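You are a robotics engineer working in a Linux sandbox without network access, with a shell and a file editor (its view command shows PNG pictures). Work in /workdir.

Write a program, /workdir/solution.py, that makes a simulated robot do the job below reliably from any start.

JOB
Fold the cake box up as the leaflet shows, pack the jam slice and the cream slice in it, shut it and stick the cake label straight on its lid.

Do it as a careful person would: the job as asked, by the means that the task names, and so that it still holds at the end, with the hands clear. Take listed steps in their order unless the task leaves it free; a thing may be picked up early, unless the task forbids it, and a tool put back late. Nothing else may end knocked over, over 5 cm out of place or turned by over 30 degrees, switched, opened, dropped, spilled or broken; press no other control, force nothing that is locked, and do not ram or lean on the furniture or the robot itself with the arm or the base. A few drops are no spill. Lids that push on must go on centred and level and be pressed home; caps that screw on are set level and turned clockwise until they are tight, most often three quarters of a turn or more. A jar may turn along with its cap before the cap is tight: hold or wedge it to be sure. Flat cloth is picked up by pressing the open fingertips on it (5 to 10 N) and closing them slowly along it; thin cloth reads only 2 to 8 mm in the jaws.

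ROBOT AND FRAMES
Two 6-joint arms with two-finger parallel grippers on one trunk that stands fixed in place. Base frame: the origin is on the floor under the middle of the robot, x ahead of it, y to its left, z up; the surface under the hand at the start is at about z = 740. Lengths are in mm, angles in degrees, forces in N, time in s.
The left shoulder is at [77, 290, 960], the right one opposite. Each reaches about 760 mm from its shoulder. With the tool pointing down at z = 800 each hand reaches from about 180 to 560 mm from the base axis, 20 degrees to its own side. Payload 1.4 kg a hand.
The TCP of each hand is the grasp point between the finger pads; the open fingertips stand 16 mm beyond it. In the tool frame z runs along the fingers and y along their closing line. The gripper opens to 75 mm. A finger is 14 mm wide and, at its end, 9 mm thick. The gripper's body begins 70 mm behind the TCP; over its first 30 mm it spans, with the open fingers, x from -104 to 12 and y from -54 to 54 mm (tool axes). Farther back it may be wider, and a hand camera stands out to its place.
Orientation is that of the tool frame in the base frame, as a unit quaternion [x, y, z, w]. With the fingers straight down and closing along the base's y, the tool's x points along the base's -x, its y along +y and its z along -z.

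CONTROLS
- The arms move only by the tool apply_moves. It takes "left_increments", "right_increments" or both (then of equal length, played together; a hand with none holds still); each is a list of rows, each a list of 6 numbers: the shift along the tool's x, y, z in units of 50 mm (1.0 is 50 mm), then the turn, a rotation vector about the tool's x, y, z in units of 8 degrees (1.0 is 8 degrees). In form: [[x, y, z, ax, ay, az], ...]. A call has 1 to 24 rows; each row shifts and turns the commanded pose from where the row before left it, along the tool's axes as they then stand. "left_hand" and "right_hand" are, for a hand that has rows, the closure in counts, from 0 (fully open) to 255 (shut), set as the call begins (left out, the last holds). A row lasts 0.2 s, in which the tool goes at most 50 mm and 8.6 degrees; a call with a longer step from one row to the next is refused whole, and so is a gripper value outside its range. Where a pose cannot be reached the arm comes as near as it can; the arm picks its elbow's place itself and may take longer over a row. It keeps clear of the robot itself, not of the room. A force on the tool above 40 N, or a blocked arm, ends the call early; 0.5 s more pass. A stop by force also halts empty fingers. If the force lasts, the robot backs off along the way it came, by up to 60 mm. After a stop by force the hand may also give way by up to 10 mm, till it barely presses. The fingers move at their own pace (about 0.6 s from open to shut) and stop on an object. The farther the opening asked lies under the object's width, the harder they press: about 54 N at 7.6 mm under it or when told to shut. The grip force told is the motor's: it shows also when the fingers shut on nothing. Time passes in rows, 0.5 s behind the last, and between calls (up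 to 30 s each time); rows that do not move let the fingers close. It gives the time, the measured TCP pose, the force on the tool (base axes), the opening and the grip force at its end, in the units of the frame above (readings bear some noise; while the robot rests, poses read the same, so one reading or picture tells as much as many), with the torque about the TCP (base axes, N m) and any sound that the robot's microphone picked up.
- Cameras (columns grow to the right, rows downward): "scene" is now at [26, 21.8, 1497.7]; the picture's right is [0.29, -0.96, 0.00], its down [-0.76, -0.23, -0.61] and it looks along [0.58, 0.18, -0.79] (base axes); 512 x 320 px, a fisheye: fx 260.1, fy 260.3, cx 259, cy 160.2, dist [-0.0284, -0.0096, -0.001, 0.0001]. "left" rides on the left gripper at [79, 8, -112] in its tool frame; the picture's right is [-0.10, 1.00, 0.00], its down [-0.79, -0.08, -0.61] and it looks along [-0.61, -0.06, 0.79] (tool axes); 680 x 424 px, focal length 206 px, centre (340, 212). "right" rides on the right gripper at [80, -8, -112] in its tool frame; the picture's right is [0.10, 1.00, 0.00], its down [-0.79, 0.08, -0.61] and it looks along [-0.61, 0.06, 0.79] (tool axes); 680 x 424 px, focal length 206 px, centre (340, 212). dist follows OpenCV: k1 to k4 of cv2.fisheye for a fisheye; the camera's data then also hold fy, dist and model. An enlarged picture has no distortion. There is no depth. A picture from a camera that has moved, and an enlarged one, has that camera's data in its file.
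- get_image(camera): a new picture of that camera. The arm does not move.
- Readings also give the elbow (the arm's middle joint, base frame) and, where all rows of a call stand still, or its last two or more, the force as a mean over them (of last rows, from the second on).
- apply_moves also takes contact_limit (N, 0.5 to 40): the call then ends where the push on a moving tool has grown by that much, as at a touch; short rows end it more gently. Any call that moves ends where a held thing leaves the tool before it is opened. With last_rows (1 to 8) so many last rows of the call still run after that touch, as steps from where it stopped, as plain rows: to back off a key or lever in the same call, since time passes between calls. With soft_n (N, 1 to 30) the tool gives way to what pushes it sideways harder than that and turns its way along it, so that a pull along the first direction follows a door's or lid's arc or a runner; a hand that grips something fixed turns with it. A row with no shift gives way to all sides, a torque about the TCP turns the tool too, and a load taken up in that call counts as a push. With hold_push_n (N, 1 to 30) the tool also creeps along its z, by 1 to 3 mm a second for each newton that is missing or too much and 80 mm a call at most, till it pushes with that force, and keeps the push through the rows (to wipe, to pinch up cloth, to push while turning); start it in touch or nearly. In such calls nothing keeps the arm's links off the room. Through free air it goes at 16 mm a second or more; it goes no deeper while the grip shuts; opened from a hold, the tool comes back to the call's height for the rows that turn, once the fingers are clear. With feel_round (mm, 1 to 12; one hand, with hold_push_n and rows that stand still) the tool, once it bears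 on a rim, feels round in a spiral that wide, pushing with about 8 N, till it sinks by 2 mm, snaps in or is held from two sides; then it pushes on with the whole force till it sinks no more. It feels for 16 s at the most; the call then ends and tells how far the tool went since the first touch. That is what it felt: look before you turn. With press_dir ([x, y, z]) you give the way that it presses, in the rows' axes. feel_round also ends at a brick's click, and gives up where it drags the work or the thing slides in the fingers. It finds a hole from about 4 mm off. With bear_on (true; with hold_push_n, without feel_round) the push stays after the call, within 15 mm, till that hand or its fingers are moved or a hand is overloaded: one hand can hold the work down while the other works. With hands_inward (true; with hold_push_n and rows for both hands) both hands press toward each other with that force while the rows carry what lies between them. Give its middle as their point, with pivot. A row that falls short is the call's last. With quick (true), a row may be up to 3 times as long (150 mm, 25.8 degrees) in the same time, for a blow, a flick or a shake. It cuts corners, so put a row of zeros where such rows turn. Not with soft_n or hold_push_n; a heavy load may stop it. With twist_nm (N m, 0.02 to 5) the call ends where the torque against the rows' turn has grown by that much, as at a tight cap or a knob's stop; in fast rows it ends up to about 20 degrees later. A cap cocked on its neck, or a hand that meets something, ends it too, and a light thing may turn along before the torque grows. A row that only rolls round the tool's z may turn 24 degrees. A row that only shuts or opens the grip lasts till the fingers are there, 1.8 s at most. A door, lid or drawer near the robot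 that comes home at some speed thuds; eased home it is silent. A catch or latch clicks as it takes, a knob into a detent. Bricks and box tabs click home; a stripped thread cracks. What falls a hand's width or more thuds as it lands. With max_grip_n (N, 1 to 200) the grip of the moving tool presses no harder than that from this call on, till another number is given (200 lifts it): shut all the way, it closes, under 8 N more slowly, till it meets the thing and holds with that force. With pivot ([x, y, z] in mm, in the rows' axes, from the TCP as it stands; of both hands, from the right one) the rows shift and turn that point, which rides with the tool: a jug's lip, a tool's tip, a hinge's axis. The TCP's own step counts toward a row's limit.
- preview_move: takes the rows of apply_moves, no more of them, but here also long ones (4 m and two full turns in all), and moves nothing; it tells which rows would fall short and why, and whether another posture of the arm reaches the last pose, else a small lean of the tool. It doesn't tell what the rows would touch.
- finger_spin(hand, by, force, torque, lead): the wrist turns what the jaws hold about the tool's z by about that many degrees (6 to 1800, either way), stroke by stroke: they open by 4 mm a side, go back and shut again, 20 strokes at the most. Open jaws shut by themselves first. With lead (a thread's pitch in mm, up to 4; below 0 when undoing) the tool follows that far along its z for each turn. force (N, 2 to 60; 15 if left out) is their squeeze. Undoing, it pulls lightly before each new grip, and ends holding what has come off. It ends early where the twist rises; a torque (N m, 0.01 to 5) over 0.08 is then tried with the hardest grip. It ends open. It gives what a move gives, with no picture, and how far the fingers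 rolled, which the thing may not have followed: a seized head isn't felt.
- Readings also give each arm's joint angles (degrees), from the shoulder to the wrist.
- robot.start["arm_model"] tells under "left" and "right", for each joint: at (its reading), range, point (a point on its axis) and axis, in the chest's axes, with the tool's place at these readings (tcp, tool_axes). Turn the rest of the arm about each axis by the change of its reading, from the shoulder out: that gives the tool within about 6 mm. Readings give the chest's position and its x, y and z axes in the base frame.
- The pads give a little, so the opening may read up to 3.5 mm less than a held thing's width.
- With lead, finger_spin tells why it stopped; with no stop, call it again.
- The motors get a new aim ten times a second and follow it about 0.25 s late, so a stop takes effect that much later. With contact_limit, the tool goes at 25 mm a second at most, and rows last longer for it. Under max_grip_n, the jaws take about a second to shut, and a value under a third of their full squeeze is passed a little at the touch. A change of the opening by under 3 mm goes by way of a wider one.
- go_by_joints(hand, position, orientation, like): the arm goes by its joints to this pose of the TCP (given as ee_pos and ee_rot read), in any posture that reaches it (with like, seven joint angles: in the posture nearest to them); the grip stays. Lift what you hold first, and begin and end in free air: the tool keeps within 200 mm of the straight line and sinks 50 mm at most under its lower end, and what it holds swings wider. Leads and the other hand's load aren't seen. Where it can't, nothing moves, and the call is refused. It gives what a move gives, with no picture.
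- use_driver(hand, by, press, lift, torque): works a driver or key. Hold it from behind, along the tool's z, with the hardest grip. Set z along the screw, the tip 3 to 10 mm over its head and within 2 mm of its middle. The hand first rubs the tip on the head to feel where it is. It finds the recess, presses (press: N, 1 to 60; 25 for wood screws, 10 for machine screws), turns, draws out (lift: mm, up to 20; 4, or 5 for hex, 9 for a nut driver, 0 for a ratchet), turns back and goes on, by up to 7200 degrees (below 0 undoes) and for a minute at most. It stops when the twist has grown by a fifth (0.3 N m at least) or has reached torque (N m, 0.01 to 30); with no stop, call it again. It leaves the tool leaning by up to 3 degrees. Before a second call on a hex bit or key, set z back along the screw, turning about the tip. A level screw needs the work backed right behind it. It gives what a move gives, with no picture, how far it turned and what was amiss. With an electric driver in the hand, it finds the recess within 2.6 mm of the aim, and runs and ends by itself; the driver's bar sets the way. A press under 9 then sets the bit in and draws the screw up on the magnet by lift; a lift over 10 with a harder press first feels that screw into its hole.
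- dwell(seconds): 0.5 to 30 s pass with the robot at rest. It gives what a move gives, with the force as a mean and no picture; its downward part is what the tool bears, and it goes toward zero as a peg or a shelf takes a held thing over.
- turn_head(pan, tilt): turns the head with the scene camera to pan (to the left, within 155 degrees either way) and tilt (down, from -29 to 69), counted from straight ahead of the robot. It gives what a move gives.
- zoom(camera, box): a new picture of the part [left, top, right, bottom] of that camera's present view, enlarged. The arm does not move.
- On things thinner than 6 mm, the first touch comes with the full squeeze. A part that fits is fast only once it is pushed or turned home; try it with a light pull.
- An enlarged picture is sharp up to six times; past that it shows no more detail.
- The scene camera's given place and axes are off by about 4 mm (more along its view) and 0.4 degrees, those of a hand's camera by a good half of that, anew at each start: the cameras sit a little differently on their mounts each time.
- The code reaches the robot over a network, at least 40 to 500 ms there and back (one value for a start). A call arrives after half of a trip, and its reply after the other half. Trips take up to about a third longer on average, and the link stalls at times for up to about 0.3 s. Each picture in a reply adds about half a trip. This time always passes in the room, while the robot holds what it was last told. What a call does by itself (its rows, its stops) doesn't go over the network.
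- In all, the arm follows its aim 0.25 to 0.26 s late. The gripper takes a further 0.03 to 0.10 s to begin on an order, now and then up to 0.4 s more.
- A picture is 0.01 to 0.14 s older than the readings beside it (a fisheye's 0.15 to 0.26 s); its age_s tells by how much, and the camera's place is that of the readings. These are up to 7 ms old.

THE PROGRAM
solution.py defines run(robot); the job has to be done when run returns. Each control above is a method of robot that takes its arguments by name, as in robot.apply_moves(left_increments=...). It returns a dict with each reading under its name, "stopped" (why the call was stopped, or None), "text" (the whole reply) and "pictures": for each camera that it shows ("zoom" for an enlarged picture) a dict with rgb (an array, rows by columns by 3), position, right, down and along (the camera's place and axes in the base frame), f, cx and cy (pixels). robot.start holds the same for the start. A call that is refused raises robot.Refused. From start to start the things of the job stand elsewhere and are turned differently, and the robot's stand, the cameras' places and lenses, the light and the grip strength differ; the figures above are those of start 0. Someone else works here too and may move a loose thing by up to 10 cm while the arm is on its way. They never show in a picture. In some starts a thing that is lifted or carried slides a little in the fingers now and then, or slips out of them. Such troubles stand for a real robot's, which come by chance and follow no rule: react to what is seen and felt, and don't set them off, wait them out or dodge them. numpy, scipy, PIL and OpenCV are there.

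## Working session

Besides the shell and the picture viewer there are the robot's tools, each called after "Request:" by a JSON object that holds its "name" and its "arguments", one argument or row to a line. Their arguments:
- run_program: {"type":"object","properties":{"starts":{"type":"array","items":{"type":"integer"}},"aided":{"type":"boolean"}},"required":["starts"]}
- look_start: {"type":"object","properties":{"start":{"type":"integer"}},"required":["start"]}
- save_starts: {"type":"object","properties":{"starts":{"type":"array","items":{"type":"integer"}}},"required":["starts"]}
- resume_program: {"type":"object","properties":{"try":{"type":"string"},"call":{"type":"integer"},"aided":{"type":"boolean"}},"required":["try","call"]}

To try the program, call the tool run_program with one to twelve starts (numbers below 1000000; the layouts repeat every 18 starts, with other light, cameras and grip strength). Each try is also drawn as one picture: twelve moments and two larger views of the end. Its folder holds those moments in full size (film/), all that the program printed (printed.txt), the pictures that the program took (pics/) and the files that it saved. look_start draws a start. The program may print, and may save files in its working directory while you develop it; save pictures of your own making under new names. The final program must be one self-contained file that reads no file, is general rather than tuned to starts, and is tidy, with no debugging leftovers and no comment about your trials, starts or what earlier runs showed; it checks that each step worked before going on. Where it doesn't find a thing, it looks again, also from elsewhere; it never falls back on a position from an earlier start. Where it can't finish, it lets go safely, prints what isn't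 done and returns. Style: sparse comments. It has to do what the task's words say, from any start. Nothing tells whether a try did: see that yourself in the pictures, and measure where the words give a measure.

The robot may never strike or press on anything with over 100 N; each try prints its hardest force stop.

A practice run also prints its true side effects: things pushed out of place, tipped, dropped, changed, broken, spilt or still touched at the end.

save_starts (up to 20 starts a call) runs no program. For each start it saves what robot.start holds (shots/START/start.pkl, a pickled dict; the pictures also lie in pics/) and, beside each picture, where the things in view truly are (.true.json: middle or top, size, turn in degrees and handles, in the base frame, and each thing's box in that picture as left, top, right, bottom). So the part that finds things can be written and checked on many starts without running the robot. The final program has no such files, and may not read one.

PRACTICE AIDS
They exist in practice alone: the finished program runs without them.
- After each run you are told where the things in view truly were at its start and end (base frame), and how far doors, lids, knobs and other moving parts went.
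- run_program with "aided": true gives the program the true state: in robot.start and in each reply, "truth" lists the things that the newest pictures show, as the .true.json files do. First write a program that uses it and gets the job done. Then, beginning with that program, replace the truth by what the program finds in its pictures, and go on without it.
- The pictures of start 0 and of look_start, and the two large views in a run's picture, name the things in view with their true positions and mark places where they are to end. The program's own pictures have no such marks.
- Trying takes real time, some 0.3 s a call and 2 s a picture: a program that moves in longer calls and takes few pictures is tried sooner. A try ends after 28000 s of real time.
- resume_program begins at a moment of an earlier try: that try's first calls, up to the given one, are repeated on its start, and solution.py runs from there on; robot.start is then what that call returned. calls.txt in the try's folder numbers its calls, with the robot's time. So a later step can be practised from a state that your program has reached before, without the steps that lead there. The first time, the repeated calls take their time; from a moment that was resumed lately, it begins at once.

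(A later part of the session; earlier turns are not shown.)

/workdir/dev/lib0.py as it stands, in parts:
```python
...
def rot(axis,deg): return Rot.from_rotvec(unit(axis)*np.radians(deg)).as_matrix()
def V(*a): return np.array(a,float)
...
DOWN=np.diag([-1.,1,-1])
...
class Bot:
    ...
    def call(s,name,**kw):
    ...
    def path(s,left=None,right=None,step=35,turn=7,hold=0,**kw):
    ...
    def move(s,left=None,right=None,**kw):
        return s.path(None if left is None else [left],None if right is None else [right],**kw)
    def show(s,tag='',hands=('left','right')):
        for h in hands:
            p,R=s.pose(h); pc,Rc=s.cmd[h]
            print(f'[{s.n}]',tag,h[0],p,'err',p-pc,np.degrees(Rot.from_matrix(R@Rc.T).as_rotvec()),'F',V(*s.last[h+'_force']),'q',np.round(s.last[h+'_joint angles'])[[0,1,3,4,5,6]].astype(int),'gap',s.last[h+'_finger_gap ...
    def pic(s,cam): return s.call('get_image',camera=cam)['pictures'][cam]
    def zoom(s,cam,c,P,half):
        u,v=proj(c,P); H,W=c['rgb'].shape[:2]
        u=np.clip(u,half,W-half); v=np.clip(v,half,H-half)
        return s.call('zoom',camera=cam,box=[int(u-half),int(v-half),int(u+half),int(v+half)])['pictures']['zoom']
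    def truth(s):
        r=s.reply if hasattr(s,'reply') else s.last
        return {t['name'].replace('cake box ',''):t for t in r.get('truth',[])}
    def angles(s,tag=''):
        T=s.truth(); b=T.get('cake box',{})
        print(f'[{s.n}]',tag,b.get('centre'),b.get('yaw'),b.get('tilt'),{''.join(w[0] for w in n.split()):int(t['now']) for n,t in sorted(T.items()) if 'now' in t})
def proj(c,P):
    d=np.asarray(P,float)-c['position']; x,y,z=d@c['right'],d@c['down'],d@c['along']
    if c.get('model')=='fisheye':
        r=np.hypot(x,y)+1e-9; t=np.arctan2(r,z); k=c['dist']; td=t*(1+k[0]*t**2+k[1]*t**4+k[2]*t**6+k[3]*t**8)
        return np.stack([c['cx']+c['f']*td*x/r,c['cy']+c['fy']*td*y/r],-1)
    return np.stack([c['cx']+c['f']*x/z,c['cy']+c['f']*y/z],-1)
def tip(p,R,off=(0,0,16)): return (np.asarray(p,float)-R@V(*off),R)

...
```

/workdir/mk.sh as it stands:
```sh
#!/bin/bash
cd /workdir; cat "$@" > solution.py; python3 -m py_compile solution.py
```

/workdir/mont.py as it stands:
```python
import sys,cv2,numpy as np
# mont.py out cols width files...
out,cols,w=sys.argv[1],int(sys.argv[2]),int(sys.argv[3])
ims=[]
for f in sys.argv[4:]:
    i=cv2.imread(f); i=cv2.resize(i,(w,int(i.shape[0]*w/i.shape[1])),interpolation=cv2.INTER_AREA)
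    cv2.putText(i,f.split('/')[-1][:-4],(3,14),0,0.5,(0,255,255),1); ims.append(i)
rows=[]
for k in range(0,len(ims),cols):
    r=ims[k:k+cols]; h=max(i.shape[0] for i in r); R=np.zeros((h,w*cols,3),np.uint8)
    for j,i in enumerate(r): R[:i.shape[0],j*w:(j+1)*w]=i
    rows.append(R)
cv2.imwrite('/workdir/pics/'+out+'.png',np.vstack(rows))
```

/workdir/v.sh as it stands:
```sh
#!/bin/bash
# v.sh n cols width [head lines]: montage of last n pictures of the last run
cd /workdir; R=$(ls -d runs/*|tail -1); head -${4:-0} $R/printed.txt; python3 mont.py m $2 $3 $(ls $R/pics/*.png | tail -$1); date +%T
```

```bash
cd /workdir; ./v.sh 3 3 500 11 | cut -c1-200
```

```text
[2]  l [367.4  12.4 818.8] err [-1.   0.4  3. ] [0.5 0.  0.1] F [ 0.7 -2.1 -1.3] q [36 42 84 48 82 37] gap 0.2
[2]  r [ 264.4 -130.2  823.7] err [ 0.5 -0.5  0.1] [-0.5  0.2 -0.5] F [ 2.2  1.2 -0.3] q [ 44  -3 148  11  87 -42] gap 75.1
[4]  l [369.1   8.8 755.6] err [ 0.7 -3.2 -5.2] [-0.4  0.2 -0. ] F [-3.8  4.9 12.8] q [36 50 88 37 81 37] gap 0.2
[4]  r [ 264.1 -130.5  752.1] err [ 0.2 -0.8  0.5] [-0.  -0.2 -0.3] F [-0.9  0.1  0.4] q [ 44  15 154 -14  87 -42] gap 75.1
[5]  [346.0, -60.0, 741.0] -92.0 0 {'bw': 0, 'fw': 0, 'lbe': 0, 'lfe': 0, 'liw': 0, 'low': 0, 'lwt': 0, 'rfe': 0, 'riw': 0, 'row': 0, 'rwt': 0}
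[7] 20 r [ 288.  -134.3  771.6] err [-8.  -3.5 -4.4] [-0.7  1.8 -0. ] F [-1.2  1.2  0.4] q [ 39  12 148  -3  84 -47] gap 75.1
[7]  [350.0, -62.0, 741.0] -89.0 0 {'bw': 0, 'fw': 1, 'lbe': 0, 'lfe': 0, 'liw': 0, 'low': 0, 'lwt': 0, 'rfe': 0, 'riw': 0, 'row': 0, 'rwt': 0}
[8] rel [350.0, -62.0, 741.0] -90.0 0 {'bw': 0, 'fw': 0, 'lbe': 0, 'lfe': 0, 'liw': 0, 'low': 0, 'lwt': 0, 'rfe': 0, 'riw': 0, 'row': 0, 'rwt': 0}
[9] 45 r [ 303.2 -131.6  787.8] err [-1.2 -0.5 -1.3] [-0.3  0.3 -0.2] F [-1.   0.5 -1.4] q [ 38  10 145   1  84 -48] gap 75.1
[9]  [350.0, -62.0, 741.0] -90.0 0 {'bw': 0, 'fw': 0, 'lbe': 0, 'lfe': 0, 'liw': 0, 'low': 0, 'lwt': 0, 'rfe': 0, 'riw': 0, 'row': 0, 'rwt': 0}
[10] rel [350.0, -62.0, 741.0] -90.0 0 {'bw': 0, 'fw': 0, 'lbe': 0, 'lfe': 0, 'liw': 0, 'low': 0, 'lwt': 0, 'rfe': 0, 'riw': 0, 'row': 0, 'rwt': 0}
11:00:50
```

View /workdir/pics/m.png

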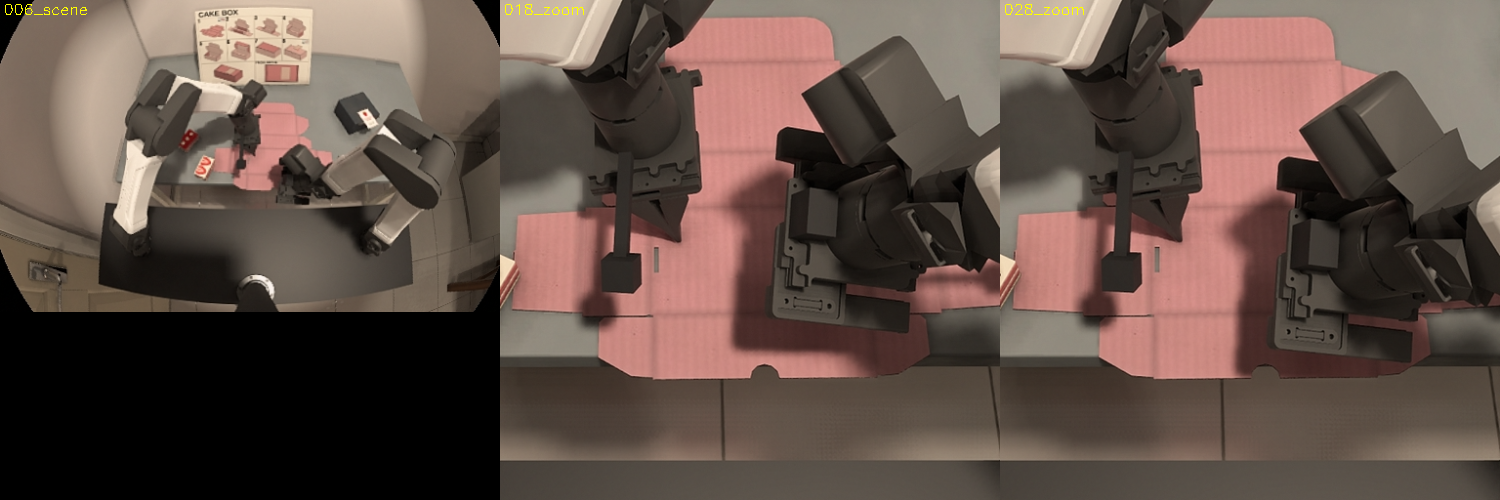

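```bash
cd /workdir
cat > dev/e6.py <<'E'
def run(robot):
    b=Bot(robot)
    b.call('turn_head',pan=0,tilt=65)
    B=rot(Z,-92); O=V(346,-60,740); W=lambda u,v,z:O+B@V(u,v,z)
    L=DOWN; R=rot(Z,-25)@rot(X,50)@DOWN; F=(0,-37.5,16)
    b.move(left=tip(W(-40,15,60),L),right=tip(W(125,-115,60),R,F),left_hand=0,right_hand=0,hold=1); b.show()
    b.move(left=tip(W(-40,15,5),L),right=tip(W(125,-115,-20),R,F),hold=1)
    b.move(left=b.cmd['left'],hold=10,hold_push_n=15,bear_on=True,press_dir=list(L.T@-Z)); b.show()
    c=b.pic('scene'); b.angles()
    b.move(right=tip(W(80,-85,-20),R,F),step=8); b.angles()
    def arc(a,r=34): a=np.radians(a); return tip(W(70,-46-r*np.cos(a),r*np.sin(a)),R,F)
    for top in (0,20,45):
        b.path(right=[arc(a) for a in np.arange(top-20,top+1,10)],step=10,hold=2); b.show(top,['right']); b.angles()
        b.zoom('scene',c,W(0,0,20),60)
    b.pic('right')
E
./mk.sh dev/lib0.py dev/e6.py
```

```text
(no output)
```

Request:
{"name": "run_program", "arguments": {
  "starts": [8],
  "aided": true
}}

```text
start 8: the program ran to its end; ended at 13 s after 13 calls; force stops 0; side effects: bx box is still touched; picture: runs/012_start8/film.png
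truly, at the start (base frame, mm): cake box middle [346.0, -60.0, 741.0], turned -92.0 degrees; jam slice middle [418.0, 227.0, 753.0], turned 145.0 degrees; cake box inside top [350.0, -60.0, 742.0], turned -92.0 degrees; cream slice middle [318.0, 160.0, 755.0], turned 158.0 degrees; cake label middle [471.0, -385.0, 815.0], turned -67.0 degrees; cake box right outer wall middle [341.0, -172.0, 741.0], turned to -0.0 degrees (shut 90.0, open 0.0); cake box right wall top middle [340.0, -200.0, 741.0], turned to -0.0 degrees (shut 90.0, open 0.0); cake box right back ear middle [412.0, -165.0, 741.0], turned to 0.0 degrees (shut 90.0, open 0.0); cake box right inner wall middle [339.0, -227.0, 741.0], turned to -0.0 degrees (shut 90.0, open 0.0); cake box right front ear middle [272.0, -160.0, 741.0], turned to -0.0 degrees (shut 90.0, open 0.0); cake box back wall middle [418.0, -62.0, 741.0], turned to -0.0 degrees (shut 90.0, open 0.0); cake box right lid wing middle [486.0, -161.0, 741.0], turned to 0.0 degrees (shut 90.0, open 0.0); cake box front wall middle [274.0, -57.0, 741.0], turned to -0.0 degrees (shut 90.0, open 0.0); cake box lid middle [488.0, -65.0, 741.0], turned to -0.0 degrees (shut 90.0, open 0.0); cake box left front ear middle [279.0, 46.0, 741.0], turned to -0.0 degrees (shut 90.0, open 0.0); cake box left wall top middle [351.0, 81.0, 741.0], turned to -0.0 degrees (shut 90.0, open 0.0)
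truly, at the end (base frame, mm): cake box middle [346.0, -60.0, 741.0], turned -92.0 degrees; jam slice middle [418.0, 227.0, 753.0], turned 145.0 degrees; cake box inside top [350.0, -60.0, 742.0], turned -92.0 degrees; cream slice middle [318.0, 160.0, 755.0], turned 158.0 degrees; cake label middle [471.0, -385.0, 815.0], turned -67.0 degrees; cake box back wall middle [418.0, -62.0, 741.0], turned to 0.0 degrees (shut 90.0, open 0.0); cake box right front ear middle [272.0, -160.0, 741.0], turned to -0.0 degrees (shut 90.0, open 0.0); cake box left outer wall middle [350.0, 52.0, 741.0], turned to 0.0 degrees (shut 90.0, open 0.0); cake box left back ear middle [420.0, 41.0, 741.0], turned to 0.0 degrees (shut 90.0, open 0.0); cake box front wall middle [274.0, -57.0, 741.0], turned to 0.0 degrees (shut 90.0, open 0.0); cake box left wall top middle [351.0, 81.0, 741.0], turned to -0.0 degrees (shut 90.0, open 0.0); cake box left front ear middle [279.0, 46.0, 741.0], turned to 0.0 degrees (shut 90.0, open 0.0); cake box right outer wall middle [341.0, -172.0, 741.0], turned to -0.0 degrees (shut 90.0, open 0.0); cake box right wall top middle [340.0, -200.0, 741.0], turned to -0.0 degrees (shut 90.0, open 0.0); cake box lid middle [488.0, -65.0, 741.0], turned to -0.0 degrees (shut 90.0, open 0.0); cake box left inner wall middle [352.0, 108.0, 741.0], turned to -0.0 degrees (shut 90.0, open 0.0)
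truly, parts that move: cake box right outer wall turns from 90 (shut) to 0 (open) degrees: -0 at the start, -0 to -0 on the way, -0 at the end; cake box right wall top turns from 90 (shut) to 0 (open) degrees: -0 at the start, -0 to -0 on the way, -0 at the end; cake box right back ear turns from 90 (shut) to 0 (open) degrees: 0 at the start, 0 to 0 on the way, 0 at the end; cake box right inner wall turns from 90 (shut) to 0 (open) degrees: -0 at the start, -0 to -0 on the way, -0 at the end; cake box right front ear turns from 90 (shut) to 0 (open) degrees: -0 at the start, -0 to -0 on the way, -0 at the end; cake box back wall turns from 90 (shut) to 0 (open) degrees: -0 at the start, -0 to -0 on the way, 0 at the end; cake box right lid wing turns from 90 (shut) to 0 (open) degrees: 0 at the start, 0 to 0 on the way, 0 at the end; cake box front wall turns from 90 (shut) to 0 (open) degrees: -0 at the start, -0 to -0 on the way, 0 at the end
[2]  l [362.7 -19.1 816.9] err [0.3 1.4 0.9] [-0.1  0.   0.2] F [ 3.3 -3.   0. ] q [43 52 67 61 90 43] gap 75.1
[2]  r [ 232.9 -170.3  838.3] err [ 1.2 -0.1 -0.7] [-0.3 -0.1  0.5] F [-0.7  0.1  4.7] q [ -1  -7 167  -5  46  34] gap 75.1
  [3] ["right hand out of reach, approached as far as the arm can: row 1 (row 1: the arm would meet the robot's body; short by 8.0 mm and 0.0 degrees)"]
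[4]  l [364.7 -22.  759.7] err [  1.3  -0.4 -40.3] [ 0.  -0.1  0.1] F [ 0.2  0.9 10.2] q [43 57 70 52 90 43] gap 75.1
[4]  r [ 232.4 -170.1  818.5] err [ 0.  -0.1  0. ] [0. 0. 0.] F [-0.5  0.6  0.6] q [ -1   1 169 -15  46  34] gap 75.1
[5]  [346.0, -60.0, 741.0] -92.0 0 {'bw': 0, 'fw': 0, 'lbe': 0, 'lfe': 0, 'liw': 0, 'low': 0, 'lwt': 0, 'l': 0, 'rfe': 0, 'row': 0, 'rwt': 0}
  [6] ["right hand out of reach, approached as far as the arm can: row 4 (row 4: the arm would meet the robot's body; short by 6.0 mm and 0.0 degrees)"]
[6]  [346.0, -60.0, 741.0] -92.0 0 {'bw': 0, 'fw': 0, 'lbe': 0, 'lfe': 0, 'liw': 0, 'low': 0, 'lwt': 0, 'l': 0, 'rfe': 0, 'row': 0, 'rwt': 0}
  [7] ["right hand out of reach, approached as far as the arm can: row 1 (row 1: the arm would meet the robot's body; short by 11.0 mm and 0.0 degrees)"]
[7] 0 r [ 238.3 -160.   807.1] err [0. 0. 0.] [0. 0. 0.] F [-0.2 -0.6  0.7] q [  2   9 169 -25  47  38] gap 75.1
[7]  [346.0, -60.0, 741.0] -92.0 0 {'bw': 0, 'fw': 0, 'lbe': 0, 'lfe': 0, 'liw': 0, 'low': 0, 'lwt': 0, 'l': 0, 'rfe': 0, 'row': 0, 'rwt': 0}
  [9] ["right hand out of reach, approached as far as the arm can: row 1 (row 1: the arm would meet the robot's body; short by 10.0 mm and 0.0 degrees)"]
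[9] 20 r [ 238.3 -160.   807.1] err [0. 0. 0.] [0. 0. 0.] F [ 0.6 -1.3  1.6] q [  2   9 169 -25  47  38] gap 75.1
[9]  [346.0, -60.0, 741.0] -92.0 0 {'bw': 0, 'fw': 0, 'lbe': 0, 'lfe': 0, 'liw': 0, 'low': 0, 'lwt': 0, 'l': 0, 'rfe': 0, 'row': 0, 'rwt': 0}
  [11] ["right hand out of reach, approached as far as the arm can: row 1 (row 1: the arm would meet the robot's body; short by 9.0 mm and 0.0 degrees)"]
[11] 45 r [ 238.3 -160.   807.1] err [0. 0. 0.] [0. 0. 0.] F [-0.8 -1.7  0.9] q [  2   9 169 -25  47  38] gap 75.1
[11]  [346.0, -60.0, 741.0] -92.0 0 {'bw': 0, 'fw': 0, 'lbe': 0, 'lfe': 0, 'liw': 0, 'low': 0, 'lwt': 0, 'l': 0, 'rfe': 0, 'row': 0, 'rwt': 0}
```

```bash
cd /workdir; ./v.sh 4 4 400 2 | cut -c1-200
```

```text
[2]  l [362.7 -19.1 816.9] err [0.3 1.4 0.9] [-0.1  0.   0.2] F [ 3.3 -3.   0. ] q [43 52 67 61 90 43] gap 75.1
[2]  r [ 232.9 -170.3  838.3] err [ 1.2 -0.1 -0.7] [-0.3 -0.1  0.5] F [-0.7  0.1  4.7] q [ -1  -7 167  -5  46  34] gap 75.1
11:03:13
```

View /workdir/pics/m.png

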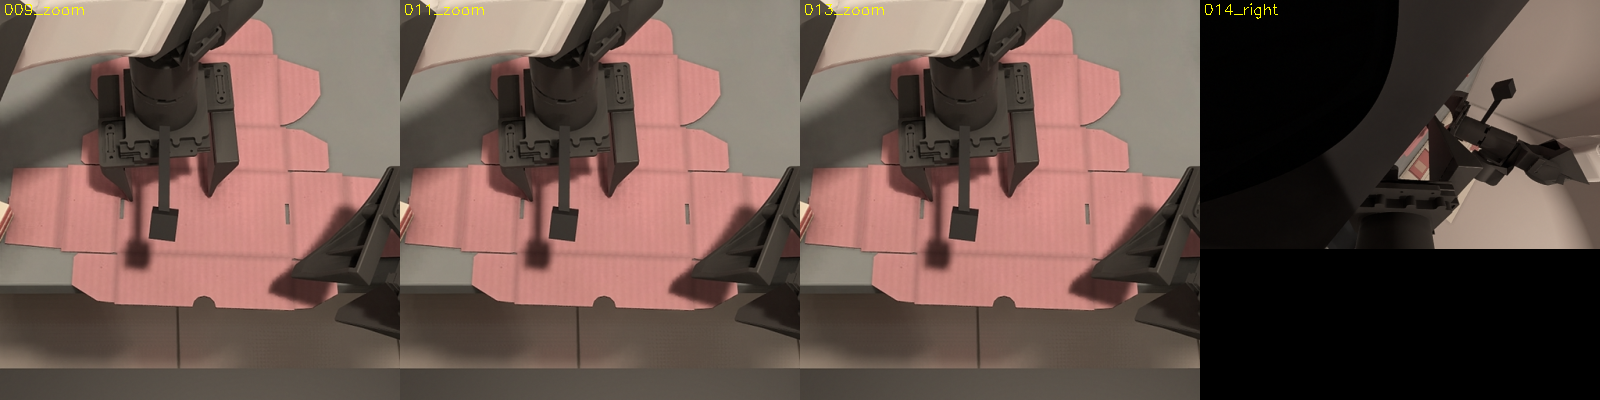

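```bash
cd /workdir
cat > dev/e6.py <<'E'
def run(robot):
    b=Bot(robot)
    b.call('turn_head',pan=0,tilt=65)
    B=rot(Z,-89); O=V(407,-41,740); W=lambda u,v,z:O+B@V(u,v,z)
    L=DOWN; R=rot(Y,-8)@rot(Z,90)@DOWN; F=(0,37.5,16); U=75
    b.move(left=tip(W(-70,20,60),L),right=tip(W(U,-108,60),R,F),left_hand=0,right_hand=0,hold=1); b.show()
    b.move(left=tip(W(-70,20,5),L),right=tip(W(U,-108,8),R,F),hold=1)
    b.move(left=b.cmd['left'],hold=10,hold_push_n=20,bear_on=True,press_dir=list(L.T@-Z)); b.show()
    b.move(right=tip(W(U,-108,-8),R,F),step=5,hold=1); b.show('dn',['right'])
    c=b.pic('scene'); b.angles()
    b.move(right=tip(W(U,-72,-5),R,F),step=8,hold=1); b.show('in',['right']); b.angles()
    b.pic('right')
    def arc(a,r=26): a=np.radians(a); return tip(W(U,-46-r*np.cos(a),r*np.sin(a)*1.3),R,F)
    for top in (10,20,30,45,60):
        b.path(right=[arc(top)],step=3,hold=1); b.show(top,['right']); b.angles()
    b.pic('right')
    b.zoom('scene',c,W(0,0,20),60)
E
./mk.sh dev/lib0.py dev/e6.py
```

```text
(no output)
```

Request:
{"name": "run_program", "arguments": {
  "starts": [3],
  "aided": true
}}

```text
start 3: the program ran to its end; ended at 17 s after 15 calls; force stops 0; side effects: bx box is still touched; bx box left side is still touched; picture: runs/013_start3/film.png
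truly, at the start (base frame, mm): cake box middle [407.0, -41.0, 741.0], turned -89.0 degrees; jam slice middle [354.0, 199.0, 753.0], turned -63.0 degrees; cake box inside top [411.0, -41.0, 742.0], turned -89.0 degrees; cream slice middle [621.0, 228.0, 753.0], turned -139.0 degrees; cake label middle [468.0, -371.0, 815.0], turned -108.0 degrees; cake box right front ear middle [339.0, -145.0, 741.0], turned to -0.0 degrees (shut 90.0, open 0.0); cake box left front ear middle [335.0, 61.0, 741.0], turned to -0.0 degrees (shut 90.0, open 0.0); cake box right outer wall middle [409.0, -153.0, 741.0], turned to -0.0 degrees (shut 90.0, open 0.0); cake box right wall top middle [409.0, -181.0, 741.0], turned to -0.0 degrees (shut 90.0, open 0.0); cake box front wall middle [335.0, -42.0, 741.0], turned to 0.0 degrees (shut 90.0, open 0.0); cake box right inner wall middle [410.0, -209.0, 741.0], turned to -0.0 degrees (shut 90.0, open 0.0); cake box left outer wall middle [405.0, 71.0, 741.0], turned to -0.0 degrees (shut 90.0, open 0.0); cake box left wall top middle [405.0, 99.0, 741.0], turned to -0.0 degrees (shut 90.0, open 0.0); cake box left inner wall middle [404.0, 127.0, 741.0], turned to -0.0 degrees (shut 90.0, open 0.0); cake box right back ear middle [479.0, -143.0, 741.0], turned to 0.0 degrees (shut 90.0, open 0.0); cake box left back ear middle [475.0, 63.0, 741.0], turned to 0.0 degrees (shut 90.0, open 0.0)
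truly, at the end (base frame, mm): cake box middle [407.0, -41.0, 741.0], turned -89.0 degrees; jam slice middle [354.0, 199.0, 753.0], turned -63.0 degrees; cream slice middle [621.0, 228.0, 753.0], turned -139.0 degrees; cake label middle [468.0, -371.0, 815.0], turned -108.0 degrees; cake box right front ear middle [339.0, -145.0, 741.0], turned to -0.0 degrees (shut 90.0, open 0.0); cake box left outer wall middle [405.0, 71.0, 741.0], turned to -0.0 degrees (shut 90.0, open 0.0); cake box left back ear middle [475.0, 63.0, 741.0], turned to 0.0 degrees (shut 90.0, open 0.0); cake box left wall top middle [405.0, 99.0, 741.0], turned to 0.1 degrees (shut 90.0, open 0.0); cake box front wall middle [335.0, -42.0, 741.0], turned to 0.0 degrees (shut 90.0, open 0.0); cake box right outer wall middle [409.0, -153.0, 741.0], turned to 0.0 degrees (shut 90.0, open 0.0); cake box back wall middle [479.0, -40.0, 741.0], turned to 0.0 degrees (shut 90.0, open 0.0); cake box left front ear middle [335.0, 61.0, 741.0], turned to 0.0 degrees (shut 90.0, open 0.0); cake box right wall top middle [410.0, -181.0, 741.0], turned to -0.0 degrees (shut 90.0, open 0.0); cake box left inner wall middle [404.0, 127.0, 741.0], turned to 0.0 degrees (shut 90.0, open 0.0); cake box right inner wall middle [410.0, -209.0, 741.0], turned to -0.0 degrees (shut 90.0, open 0.0); cake box left lid wing middle [549.0, 58.0, 741.0], turned to 0.0 degrees (shut 90.0, open 0.0)
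truly, parts that move: cake box right front ear turns from 90 (shut) to 0 (open) degrees: -0 at the start, -0 to -0 on the way, -0 at the end; cake box left front ear turns from 90 (shut) to 0 (open) degrees: -0 at the start, -0 to -0 on the way, 0 at the end; cake box right outer wall turns from 90 (shut) to 0 (open) degrees: -0 at the start, -0 to -0 on the way, 0 at the end; cake box right wall top turns from 90 (shut) to 0 (open) degrees: -0 at the start, -0 to -0 on the way, -0 at the end; cake box front wall turns from 90 (shut) to 0 (open) degrees: 0 at the start, 0 to 0 on the way, 0 at the end; cake box right inner wall turns from 90 (shut) to 0 (open) degrees: -0 at the start, -0 to -0 on the way, -0 at the end; cake box left outer wall turns from 90 (shut) to 0 (open) degrees: -0 at the start, -0 to -0 on the way, -0 at the end; cake box left wall top turns from 90 (shut) to 0 (open) degrees: -0 at the start, -0 to 0.1 on the way, 0.1 at the end
ght hand out of reach, approached as far as the arm can: row 4 (row 4: the arm would meet the other arm; short by 3.0 mm and 0.0 degrees)']
[7] in r [ 339.5 -116.9  758.9] err [0. 0. 0.] [0. 0. 0.] F [-6.6 -0.1  4.4] q [ 40  35 114  28  92 -50] gap 74.9
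[7]  [407.0, -41.0, 741.0] -89.0 0 {'bw': 0, 'fw': 0, 'lbe': 0, 'lfe': 0, 'liw': 0, 'low': 0, 'lwt': 0, 'rfe': 0, 'riw': 0, 'row': 0, 'rwt': 0}
  [9] ['right hand out of reach, approached as far as the arm can: row 2 (row 2: the arm would meet the other arm; short by 3.0 mm and 0.0 degrees)']
[9] 10 r [ 339.7 -117.   758.5] err [0. 0. 0.] [0. 0. 0.] F [-6.4 -0.2  4.9] q [ 40  35 114  29  92 -50] gap 74.9
[9]  [407.0, -41.0, 741.0] -89.0 0 {'bw': 0, 'fw': 0, 'lbe': 0, 'lfe': 0, 'liw': 0, 'llw': 0, 'low': 0, 'lwt': 0, 'rfe': 0, 'riw': 0, 'row': 0, 'rwt': 0}
  [10] ['right hand out of reach, approached as far as the arm can: row 2 (row 2: the arm would meet the other arm; short by 3.0 mm and 0.0 degrees)']
[10] 20 r [ 339.7 -117.   758.5] err [0. 0. 0.] [0. 0. 0.] F [-6.5  0.6  5.9] q [ 40  35 114  29  92 -50] gap 74.9
[10]  [407.0, -41.0, 741.0] -89.0 0 {'bw': 0, 'fw': 0, 'lbe': 0, 'lfe': 0, 'liw': 0, 'llw': 0, 'low': 0, 'lwt': 0, 'rfe': 0, 'riw': 0, 'row': 0, 'rwt': 0}
  [11] ['right hand out of reach, approached as far as the arm can: row 4 (row 4: the arm would meet the other arm; short by 3.0 mm and 0.0 degrees)']
[11] 30 r [ 339.7 -117.   758.5] err [0. 0. 0.] [0. 0. 0.] F [-6.1  1.1  5.6] q [ 40  35 114  29  92 -50] gap 74.9
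[11]  [407.0, -41.0, 741.0] -89.0 0 {'bw': 0, 'fw': 0, 'lbe': 0, 'lfe': 0, 'liw': 0, 'llw': 0, 'low': 0, 'lwt': 0, 'rfe': 0, 'riw': 0, 'row': 0, 'rwt': 0}
  [12] ['right hand out of reach, approached as far as the arm can: row 2 (row 2: the arm would meet the other arm; short by 3.0 mm and 0.0 degrees)']
[12] 45 r [ 339.7 -117.   758.5] err [0. 0. 0.] [0. 0. 0.] F [-4.9  0.8  6.2] q [ 40  35 114  29  92 -50] gap 74.9
[12]  [407.0, -41.0, 741.0] -89.0 0 {'bw': 0, 'fw': 0, 'lbe': 0, 'lfe': 0, 'liw': 0, 'llw': 0, 'low': 0, 'lwt': 0, 'rfe': 0, 'riw': 0, 'row': 0, 'rwt': 0}
  [13] ['right hand out of reach, approached as far as the arm can: row 2 (row 2: the arm would meet the other arm; short by 3.0 mm and 0.0 degrees)']
[13] 60 r [ 339.7 -117.   758.5] err [0. 0. 0.] [0. 0. 0.] F [-6.   0.6  5.4] q [ 40  35 114  29  92 -50] gap 74.9
[13]  [407.0, -41.0, 741.0] -89.0 0 {'bw': 0, 'fw': 0, 'lbe': 0, 'lfe': 0, 'liw': 0, 'llw': 0, 'low': 0, 'lwt': 0, 'rfe': 0, 'riw': 0, 'row': 0, 'rwt': 0}
```

```bash
cd /workdir; ./v.sh 3 3 530 5 | cut -c1-200
```

```text
[2]  l [425.4  26.5 820.1] err [-0.4 -2.8  4.1] [-0.5 -0.3  0. ] F [-4.2  2.  -0.1] q [34 57 56 66 90 34] gap 74.8
[2]  r [ 336.5 -118.2  823.2] err [ 1.3 -0.3  2.1] [ 0.3  0.1 -0.4] F [-0.8 -1.1  0. ] q [ 42  23 115  36  95 -48] gap 74.9
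[4]  l [423.5  26.9 756.8] err [-2.3 -2.4 -4.2] [-1.1  0.3 -0.2] F [-3.6  2.6 15.1] q [34 62 62 56 89 33] gap 74.8
[4]  r [ 335.9 -116.2  773.3] err [0.7 1.7 4.2] [ 0.4 -0.  -0.2] F [-0.9 -0.9  1.1] q [ 42  30 118  25  95 -48] gap 74.9
[5] dn r [ 336.9 -116.6  761.6] err [1.7 1.3 8.5] [ 0.4 -0.  -0.3] F [-0.2  0.4  6.3] q [ 42  32 119  23  95 -48] gap 74.8
11:05:55
```

View /workdir/pics/m.png

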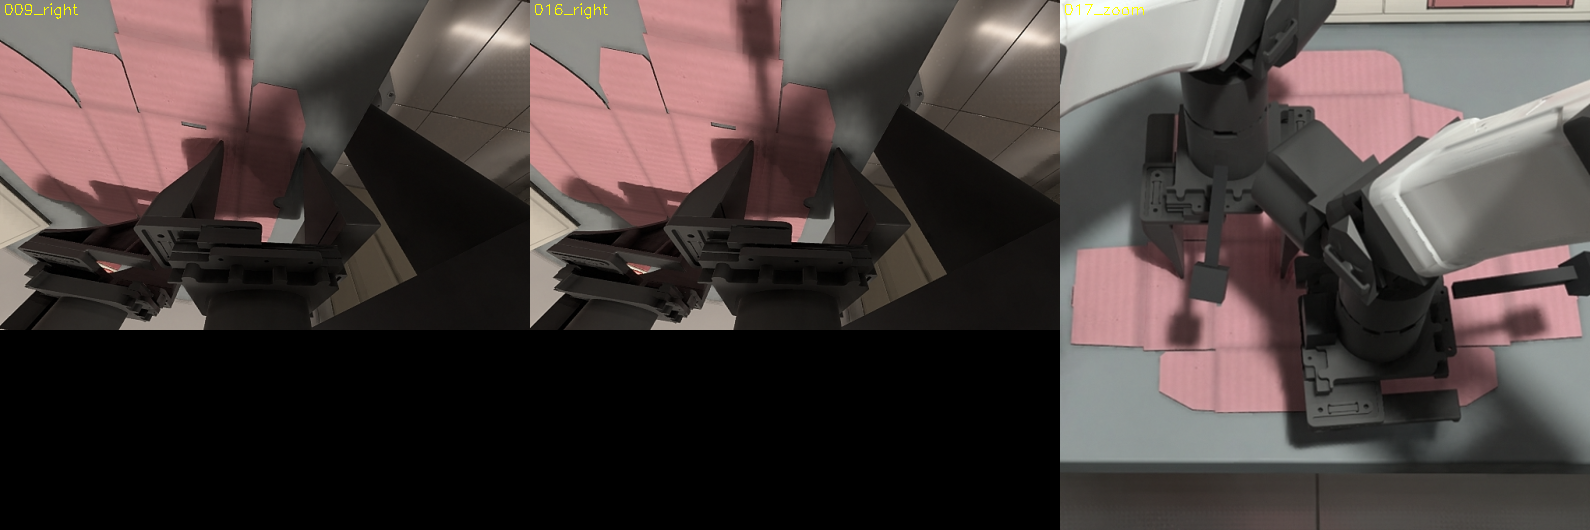

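```bash
cd /workdir; cat > dev/vis0.py <<'E'

TABLE=740.0
def outline():
    arc=[(51.3+22*np.cos(a),212.1+22*np.sin(a)) for a in np.radians(np.arange(0,91,15))]
    notch=[(10.5*np.sin(a),-98+10.5*np.cos(a)) for a in np.radians(np.arange(0,91,22.5))]
    ear=[(83.5,97),(100,95.5),(125.2,81),(125.2,53),(121,48.6)]
    side=[(125,46.9),(138,46.9),(138,44.2),(193.3,41.2),(193.3,9),(195.2,8.5)]
    half=notch+[(83.5,-98)]+[(u,-v) for u,v in ear+side]+(ear+side)[::-1]+[(83.5,98),(77.5,98),(77.5,100.5),(84,101.6),(90.7,104.1),(100.7,111.6),(110.7,123.1),(121.4,138.3),(121.4,167.8),(77.5,182.6),(77.5,187.5),(73.3,187.5)]+arc
    return np.array(half+[(-u,v) for u,v in half[::-1][:-1]])
def samples(poly,step=5):
    P=[];N=[]
    for a,b in zip(poly,np.roll(poly,-1,0)):
        L=np.linalg.norm(b-a)
        if L<5: continue
        d=(b-a)/L; n=max(1,int(L/step))
        for t in (np.arange(n)+.5)/n: P.append(a+(b-a)*t); N.append((d[1],-d[0]))
    P,N=np.array(P),np.array(N)
    return np.c_[P,np.full(len(P),1.5)],np.c_[N,np.zeros(len(N))]
OUT_P,OUT_N=samples(outline())
def campose(c): return V(*c['position']),np.column_stack([c['right'],c['down'],c['along']])
def withpose(c,p,R): return dict(c,position=p,right=R[:,0],down=R[:,1],along=R[:,2])
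def sample(img,uv):
    uv=(uv-.5).astype(np.float32)
    return cv2.remap(img,uv[...,0],uv[...,1],cv2.INTER_LINEAR,borderMode=cv2.BORDER_REPLICATE)
def pink_edges(c,P,N,reach,mask=None):
    """offset (px) of the card's edge along each projected normal"""
    img=c['rgb'].astype(np.float32); H,W=img.shape[:2]
    uv=proj(c,P); t=proj(c,P+np.cross(Z,N))-uv; n=np.c_[t[:,1],-t[:,0]]; n/=np.linalg.norm(n,axis=1)[:,None]
    n*=np.sign(((proj(c,P+N)-uv)*n).sum(1))[:,None]
    s=np.arange(-reach-4,reach+4.01,.5); G=uv[:,None]+n[:,None]*s[None,:,None]
    rgb=sample(img,G); D=rgb[...,0]-rgb[...,1]; S=rgb.sum(-1)+30; C=D/S
    g=(D[:,:-4]-D[:,4:])[:,6:-6]; ci,co=C[:,:-16],C[:,16:]
    g=g/S[:,:-16]*((ci>.06)&(ci<.2)&(co<.045))
    k=g.argmax(1); i=np.arange(len(k)); kk=np.clip(k,1,g.shape[1]-2)
    a,b,d=g[i,kk-1],g[i,kk],g[i,kk+1]
    off=s[8:-8][k]+np.clip(.25*(a-d)/np.minimum(a-2*b+d,-1e-6),-.5,.5)
    E=uv+n*off[:,None]
    ok=(g[i,k]>.02)&(E>5).all(1)&(E<(W-5,H-5)).all(1)&((P-c['position'])@c['along']>20)
    if mask is not None: ok&=sample(mask,E[None])[0]<.5
    return E,n,ok
def fit_camera(c,O,B,mask=None,reaches=(30,16,8,4,3)):
    p,R=campose(c); P=O+OUT_P@B.T; N=OUT_N@B.T
    for reach in reaches:
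        E,n,ok=pink_edges(withpose(c,p,R),P,N,reach,mask)
        for it in range(6):
            f=lambda x:((proj(withpose(c,p+x[:3],Rot.from_rotvec(x[3:]/200).as_matrix()@R),P[ok])-E[ok])*n[ok]).sum(1)
            r=f(np.zeros(6)); J=np.array([(f(e*.01)-r)/.01 for e in np.eye(6)]).T
            w=1/(1+(r/(reach/6 if it>1 else reach/2))**2)
            x=-np.linalg.solve(J.T@(J*w[:,None])+.01*np.eye(6),J.T@(w*r))
            p=p+x[:3]; R=Rot.from_rotvec(x[3:]/200).as_matrix()@R
    good=np.abs(r)<1
    return p,R,good.sum(),ok.sum(),np.sqrt(np.mean(r[good]**2)),(E[ok],r,ok)
E
cat > dev/e7.py <<'E'
def run(robot):
    b=Bot(robot); rng=np.random.default_rng(1)
    b.call('turn_head',pan=0,tilt=62)
    park={'left':(V(250,330,960),DOWN),'right':(V(250,-330,960),DOWN)}
    b.move(**park); c=b.pic('scene'); T=b.truth(); O=V(*T['cake box']['centre']); b.zoom('scene',c,O+V(50,0,0),80)
    for h,s in(('right',-1),('left',1)):
        for k in range(14):
            yaw=-s*[0,0,0,30,60,90,90,90,45,0,-30,-50,0,0][k]
            R=rot(X,-s*rng.uniform(-10,30))@rot(Y,rng.uniform(-15,10))@rot(Z,yaw)@DOWN
            p=V(O[0]+rng.uniform(-50,90),O[1]+s*rng.uniform(-70,70),rng.uniform(790,850))
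            if k==13: p,R=first
            if k==0: first=p,R
            b.move(**{h:(p,R)},hold=1); b.pic(h)
        b.move(**{h:(p+V(0,0,100),R)}); b.move(**{h:park[h]})
E
./mk.sh dev/lib0.py dev/e7.py
```

```text
(no output)
```

Request:
{"name": "run_program", "arguments": {
  "starts": [3],
  "aided": true
}}

```text
start 3: the program ran to its end; ended at 63 s after 64 calls; force stops 0; side effects: none; picture: runs/014_start3/film.png
truly, at the start (base frame, mm): cake box middle [407.0, -41.0, 741.0], turned -89.0 degrees; jam slice middle [354.0, 199.0, 753.0], turned -63.0 degrees; cake box inside top [411.0, -41.0, 742.0], turned -89.0 degrees; cream slice middle [621.0, 228.0, 753.0], turned -139.0 degrees; cake label middle [468.0, -371.0, 815.0], turned -108.0 degrees; cake box right front ear middle [339.0, -145.0, 741.0], turned to -0.0 degrees (shut 90.0, open 0.0); cake box left front ear middle [335.0, 61.0, 741.0], turned to -0.0 degrees (shut 90.0, open 0.0); cake box right outer wall middle [409.0, -153.0, 741.0], turned to -0.0 degrees (shut 90.0, open 0.0); cake box right wall top middle [409.0, -181.0, 741.0], turned to -0.0 degrees (shut 90.0, open 0.0); cake box front wall middle [335.0, -42.0, 741.0], turned to 0.0 degrees (shut 90.0, open 0.0); cake box right inner wall middle [410.0, -209.0, 741.0], turned to -0.0 degrees (shut 90.0, open 0.0); cake box left outer wall middle [405.0, 71.0, 741.0], turned to -0.0 degrees (shut 90.0, open 0.0); cake box left wall top middle [405.0, 99.0, 741.0], turned to -0.0 degrees (shut 90.0, open 0.0); cake box left inner wall middle [404.0, 127.0, 741.0], turned to -0.0 degrees (shut 90.0, open 0.0); cake box right back ear middle [479.0, -143.0, 741.0], turned to 0.0 degrees (shut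 90.0, open 0.0); cake box left back ear middle [475.0, 63.0, 741.0], turned to 0.0 degrees (shut 90.0, open 0.0)
truly, at the end (base frame, mm): cake box middle [407.0, -41.0, 741.0], turned -89.0 degrees; jam slice middle [354.0, 199.0, 753.0], turned -63.0 degrees; cake box inside top [411.0, -41.0, 742.0], turned -89.0 degrees; cream slice middle [621.0, 228.0, 753.0], turned -139.0 degrees; cake label middle [468.0, -371.0, 815.0], turned -108.0 degrees; cake box right inner wall middle [410.0, -209.0, 741.0], turned to -0.0 degrees (shut 90.0, open 0.0); cake box right front ear middle [339.0, -145.0, 741.0], turned to -0.0 degrees (shut 90.0, open 0.0); cake box right wall top middle [409.0, -181.0, 741.0], turned to -0.0 degrees (shut 90.0, open 0.0); cake box right outer wall middle [409.0, -153.0, 741.0], turned to -0.0 degrees (shut 90.0, open 0.0); label feeder middle [513.0, -386.0, 777.0], turned -108.0 degrees; cake box left inner wall middle [404.0, 127.0, 741.0], turned to -0.0 degrees (shut 90.0, open 0.0); cake box left wall top middle [405.0, 99.0, 741.0], turned to -0.0 degrees (shut 90.0, open 0.0); cake box left front ear middle [335.0, 61.0, 741.0], turned to -0.0 degrees (shut 90.0, open 0.0); cake box right back ear middle [479.0, -143.0, 741.0], turned to 0.0 degrees (shut 90.0, open 0.0); cake box front wall middle [335.0, -42.0, 741.0], turned to 0.0 degrees (shut 90.0, open 0.0); cake box left outer wall middle [405.0, 71.0, 741.0], turned to -0.0 degrees (shut 90.0, open 0.0)
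truly, parts that move: cake box right front ear turns from 90 (shut) to 0 (open) degrees: -0 at the start, -0 to -0 on the way, -0 at the end; cake box left front ear turns from 90 (shut) to 0 (open) degrees: -0 at the start, -0 to -0 on the way, -0 at the end; cake box right outer wall turns from 90 (shut) to 0 (open) degrees: -0 at the start, -0 to -0 on the way, -0 at the end; cake box right wall top turns from 90 (shut) to 0 (open) degrees: -0 at the start, -0 to -0 on the way, -0 at the end; cake box front wall turns from 90 (shut) to 0 (open) degrees: 0 at the start, 0 to 0 on the way, 0 at the end; cake box right inner wall turns from 90 (shut) to 0 (open) degrees: -0 at the start, -0 to -0 on the way, -0 at the end; cake box left outer wall turns from 90 (shut) to 0 (open) degrees: -0 at the start, -0 to -0 on the way, -0 at the end; cake box left wall top turns from 90 (shut) to 0 (open) degrees: -0 at the start, -0 to -0 on the way, -0 at the end
  [35] ['left hand out of reach, approached as far as the arm can: row 12 (row 12: joint 4 at its end (1 is at the shoulder); short by 4.0 mm and 0.0 degrees)']
  [37] ['left hand out of reach, approached as far as the arm can: row 1 (row 1: joint 4 at its end (1 is at the shoulder); short by 19.0 mm and 4.0 degrees)']
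  [41] ["left hand out of reach, approached as far as the arm can: row 2 (row 2: the arm can't take that pose from this posture; short by 12.0 mm and 6.0 degrees)"]
  [55] ['left hand out of reach, approached as far as the arm can: row 4 (row 4: joint 4 at its end (1 is at the shoulder); short by 10.0 mm and 6.0 degrees)']
  [59] ["left hand out of reach, approached as far as the arm can: row 6 (row 6: the arm can't take that pose from this posture; short by 3.0 mm and 1.0 degrees)"]
  [61] ["left hand out of reach, approached as far as the arm can: row 1 (row 1: the arm can't take that pose from this posture; short by 9.0 mm and 5.0 degrees)"]
  [63] ["left hand out of reach, approached as far as the arm can: row 1 (row 1: the arm can't take that pose from this posture; short by 32.0 mm and 5.0 degrees)"]
```

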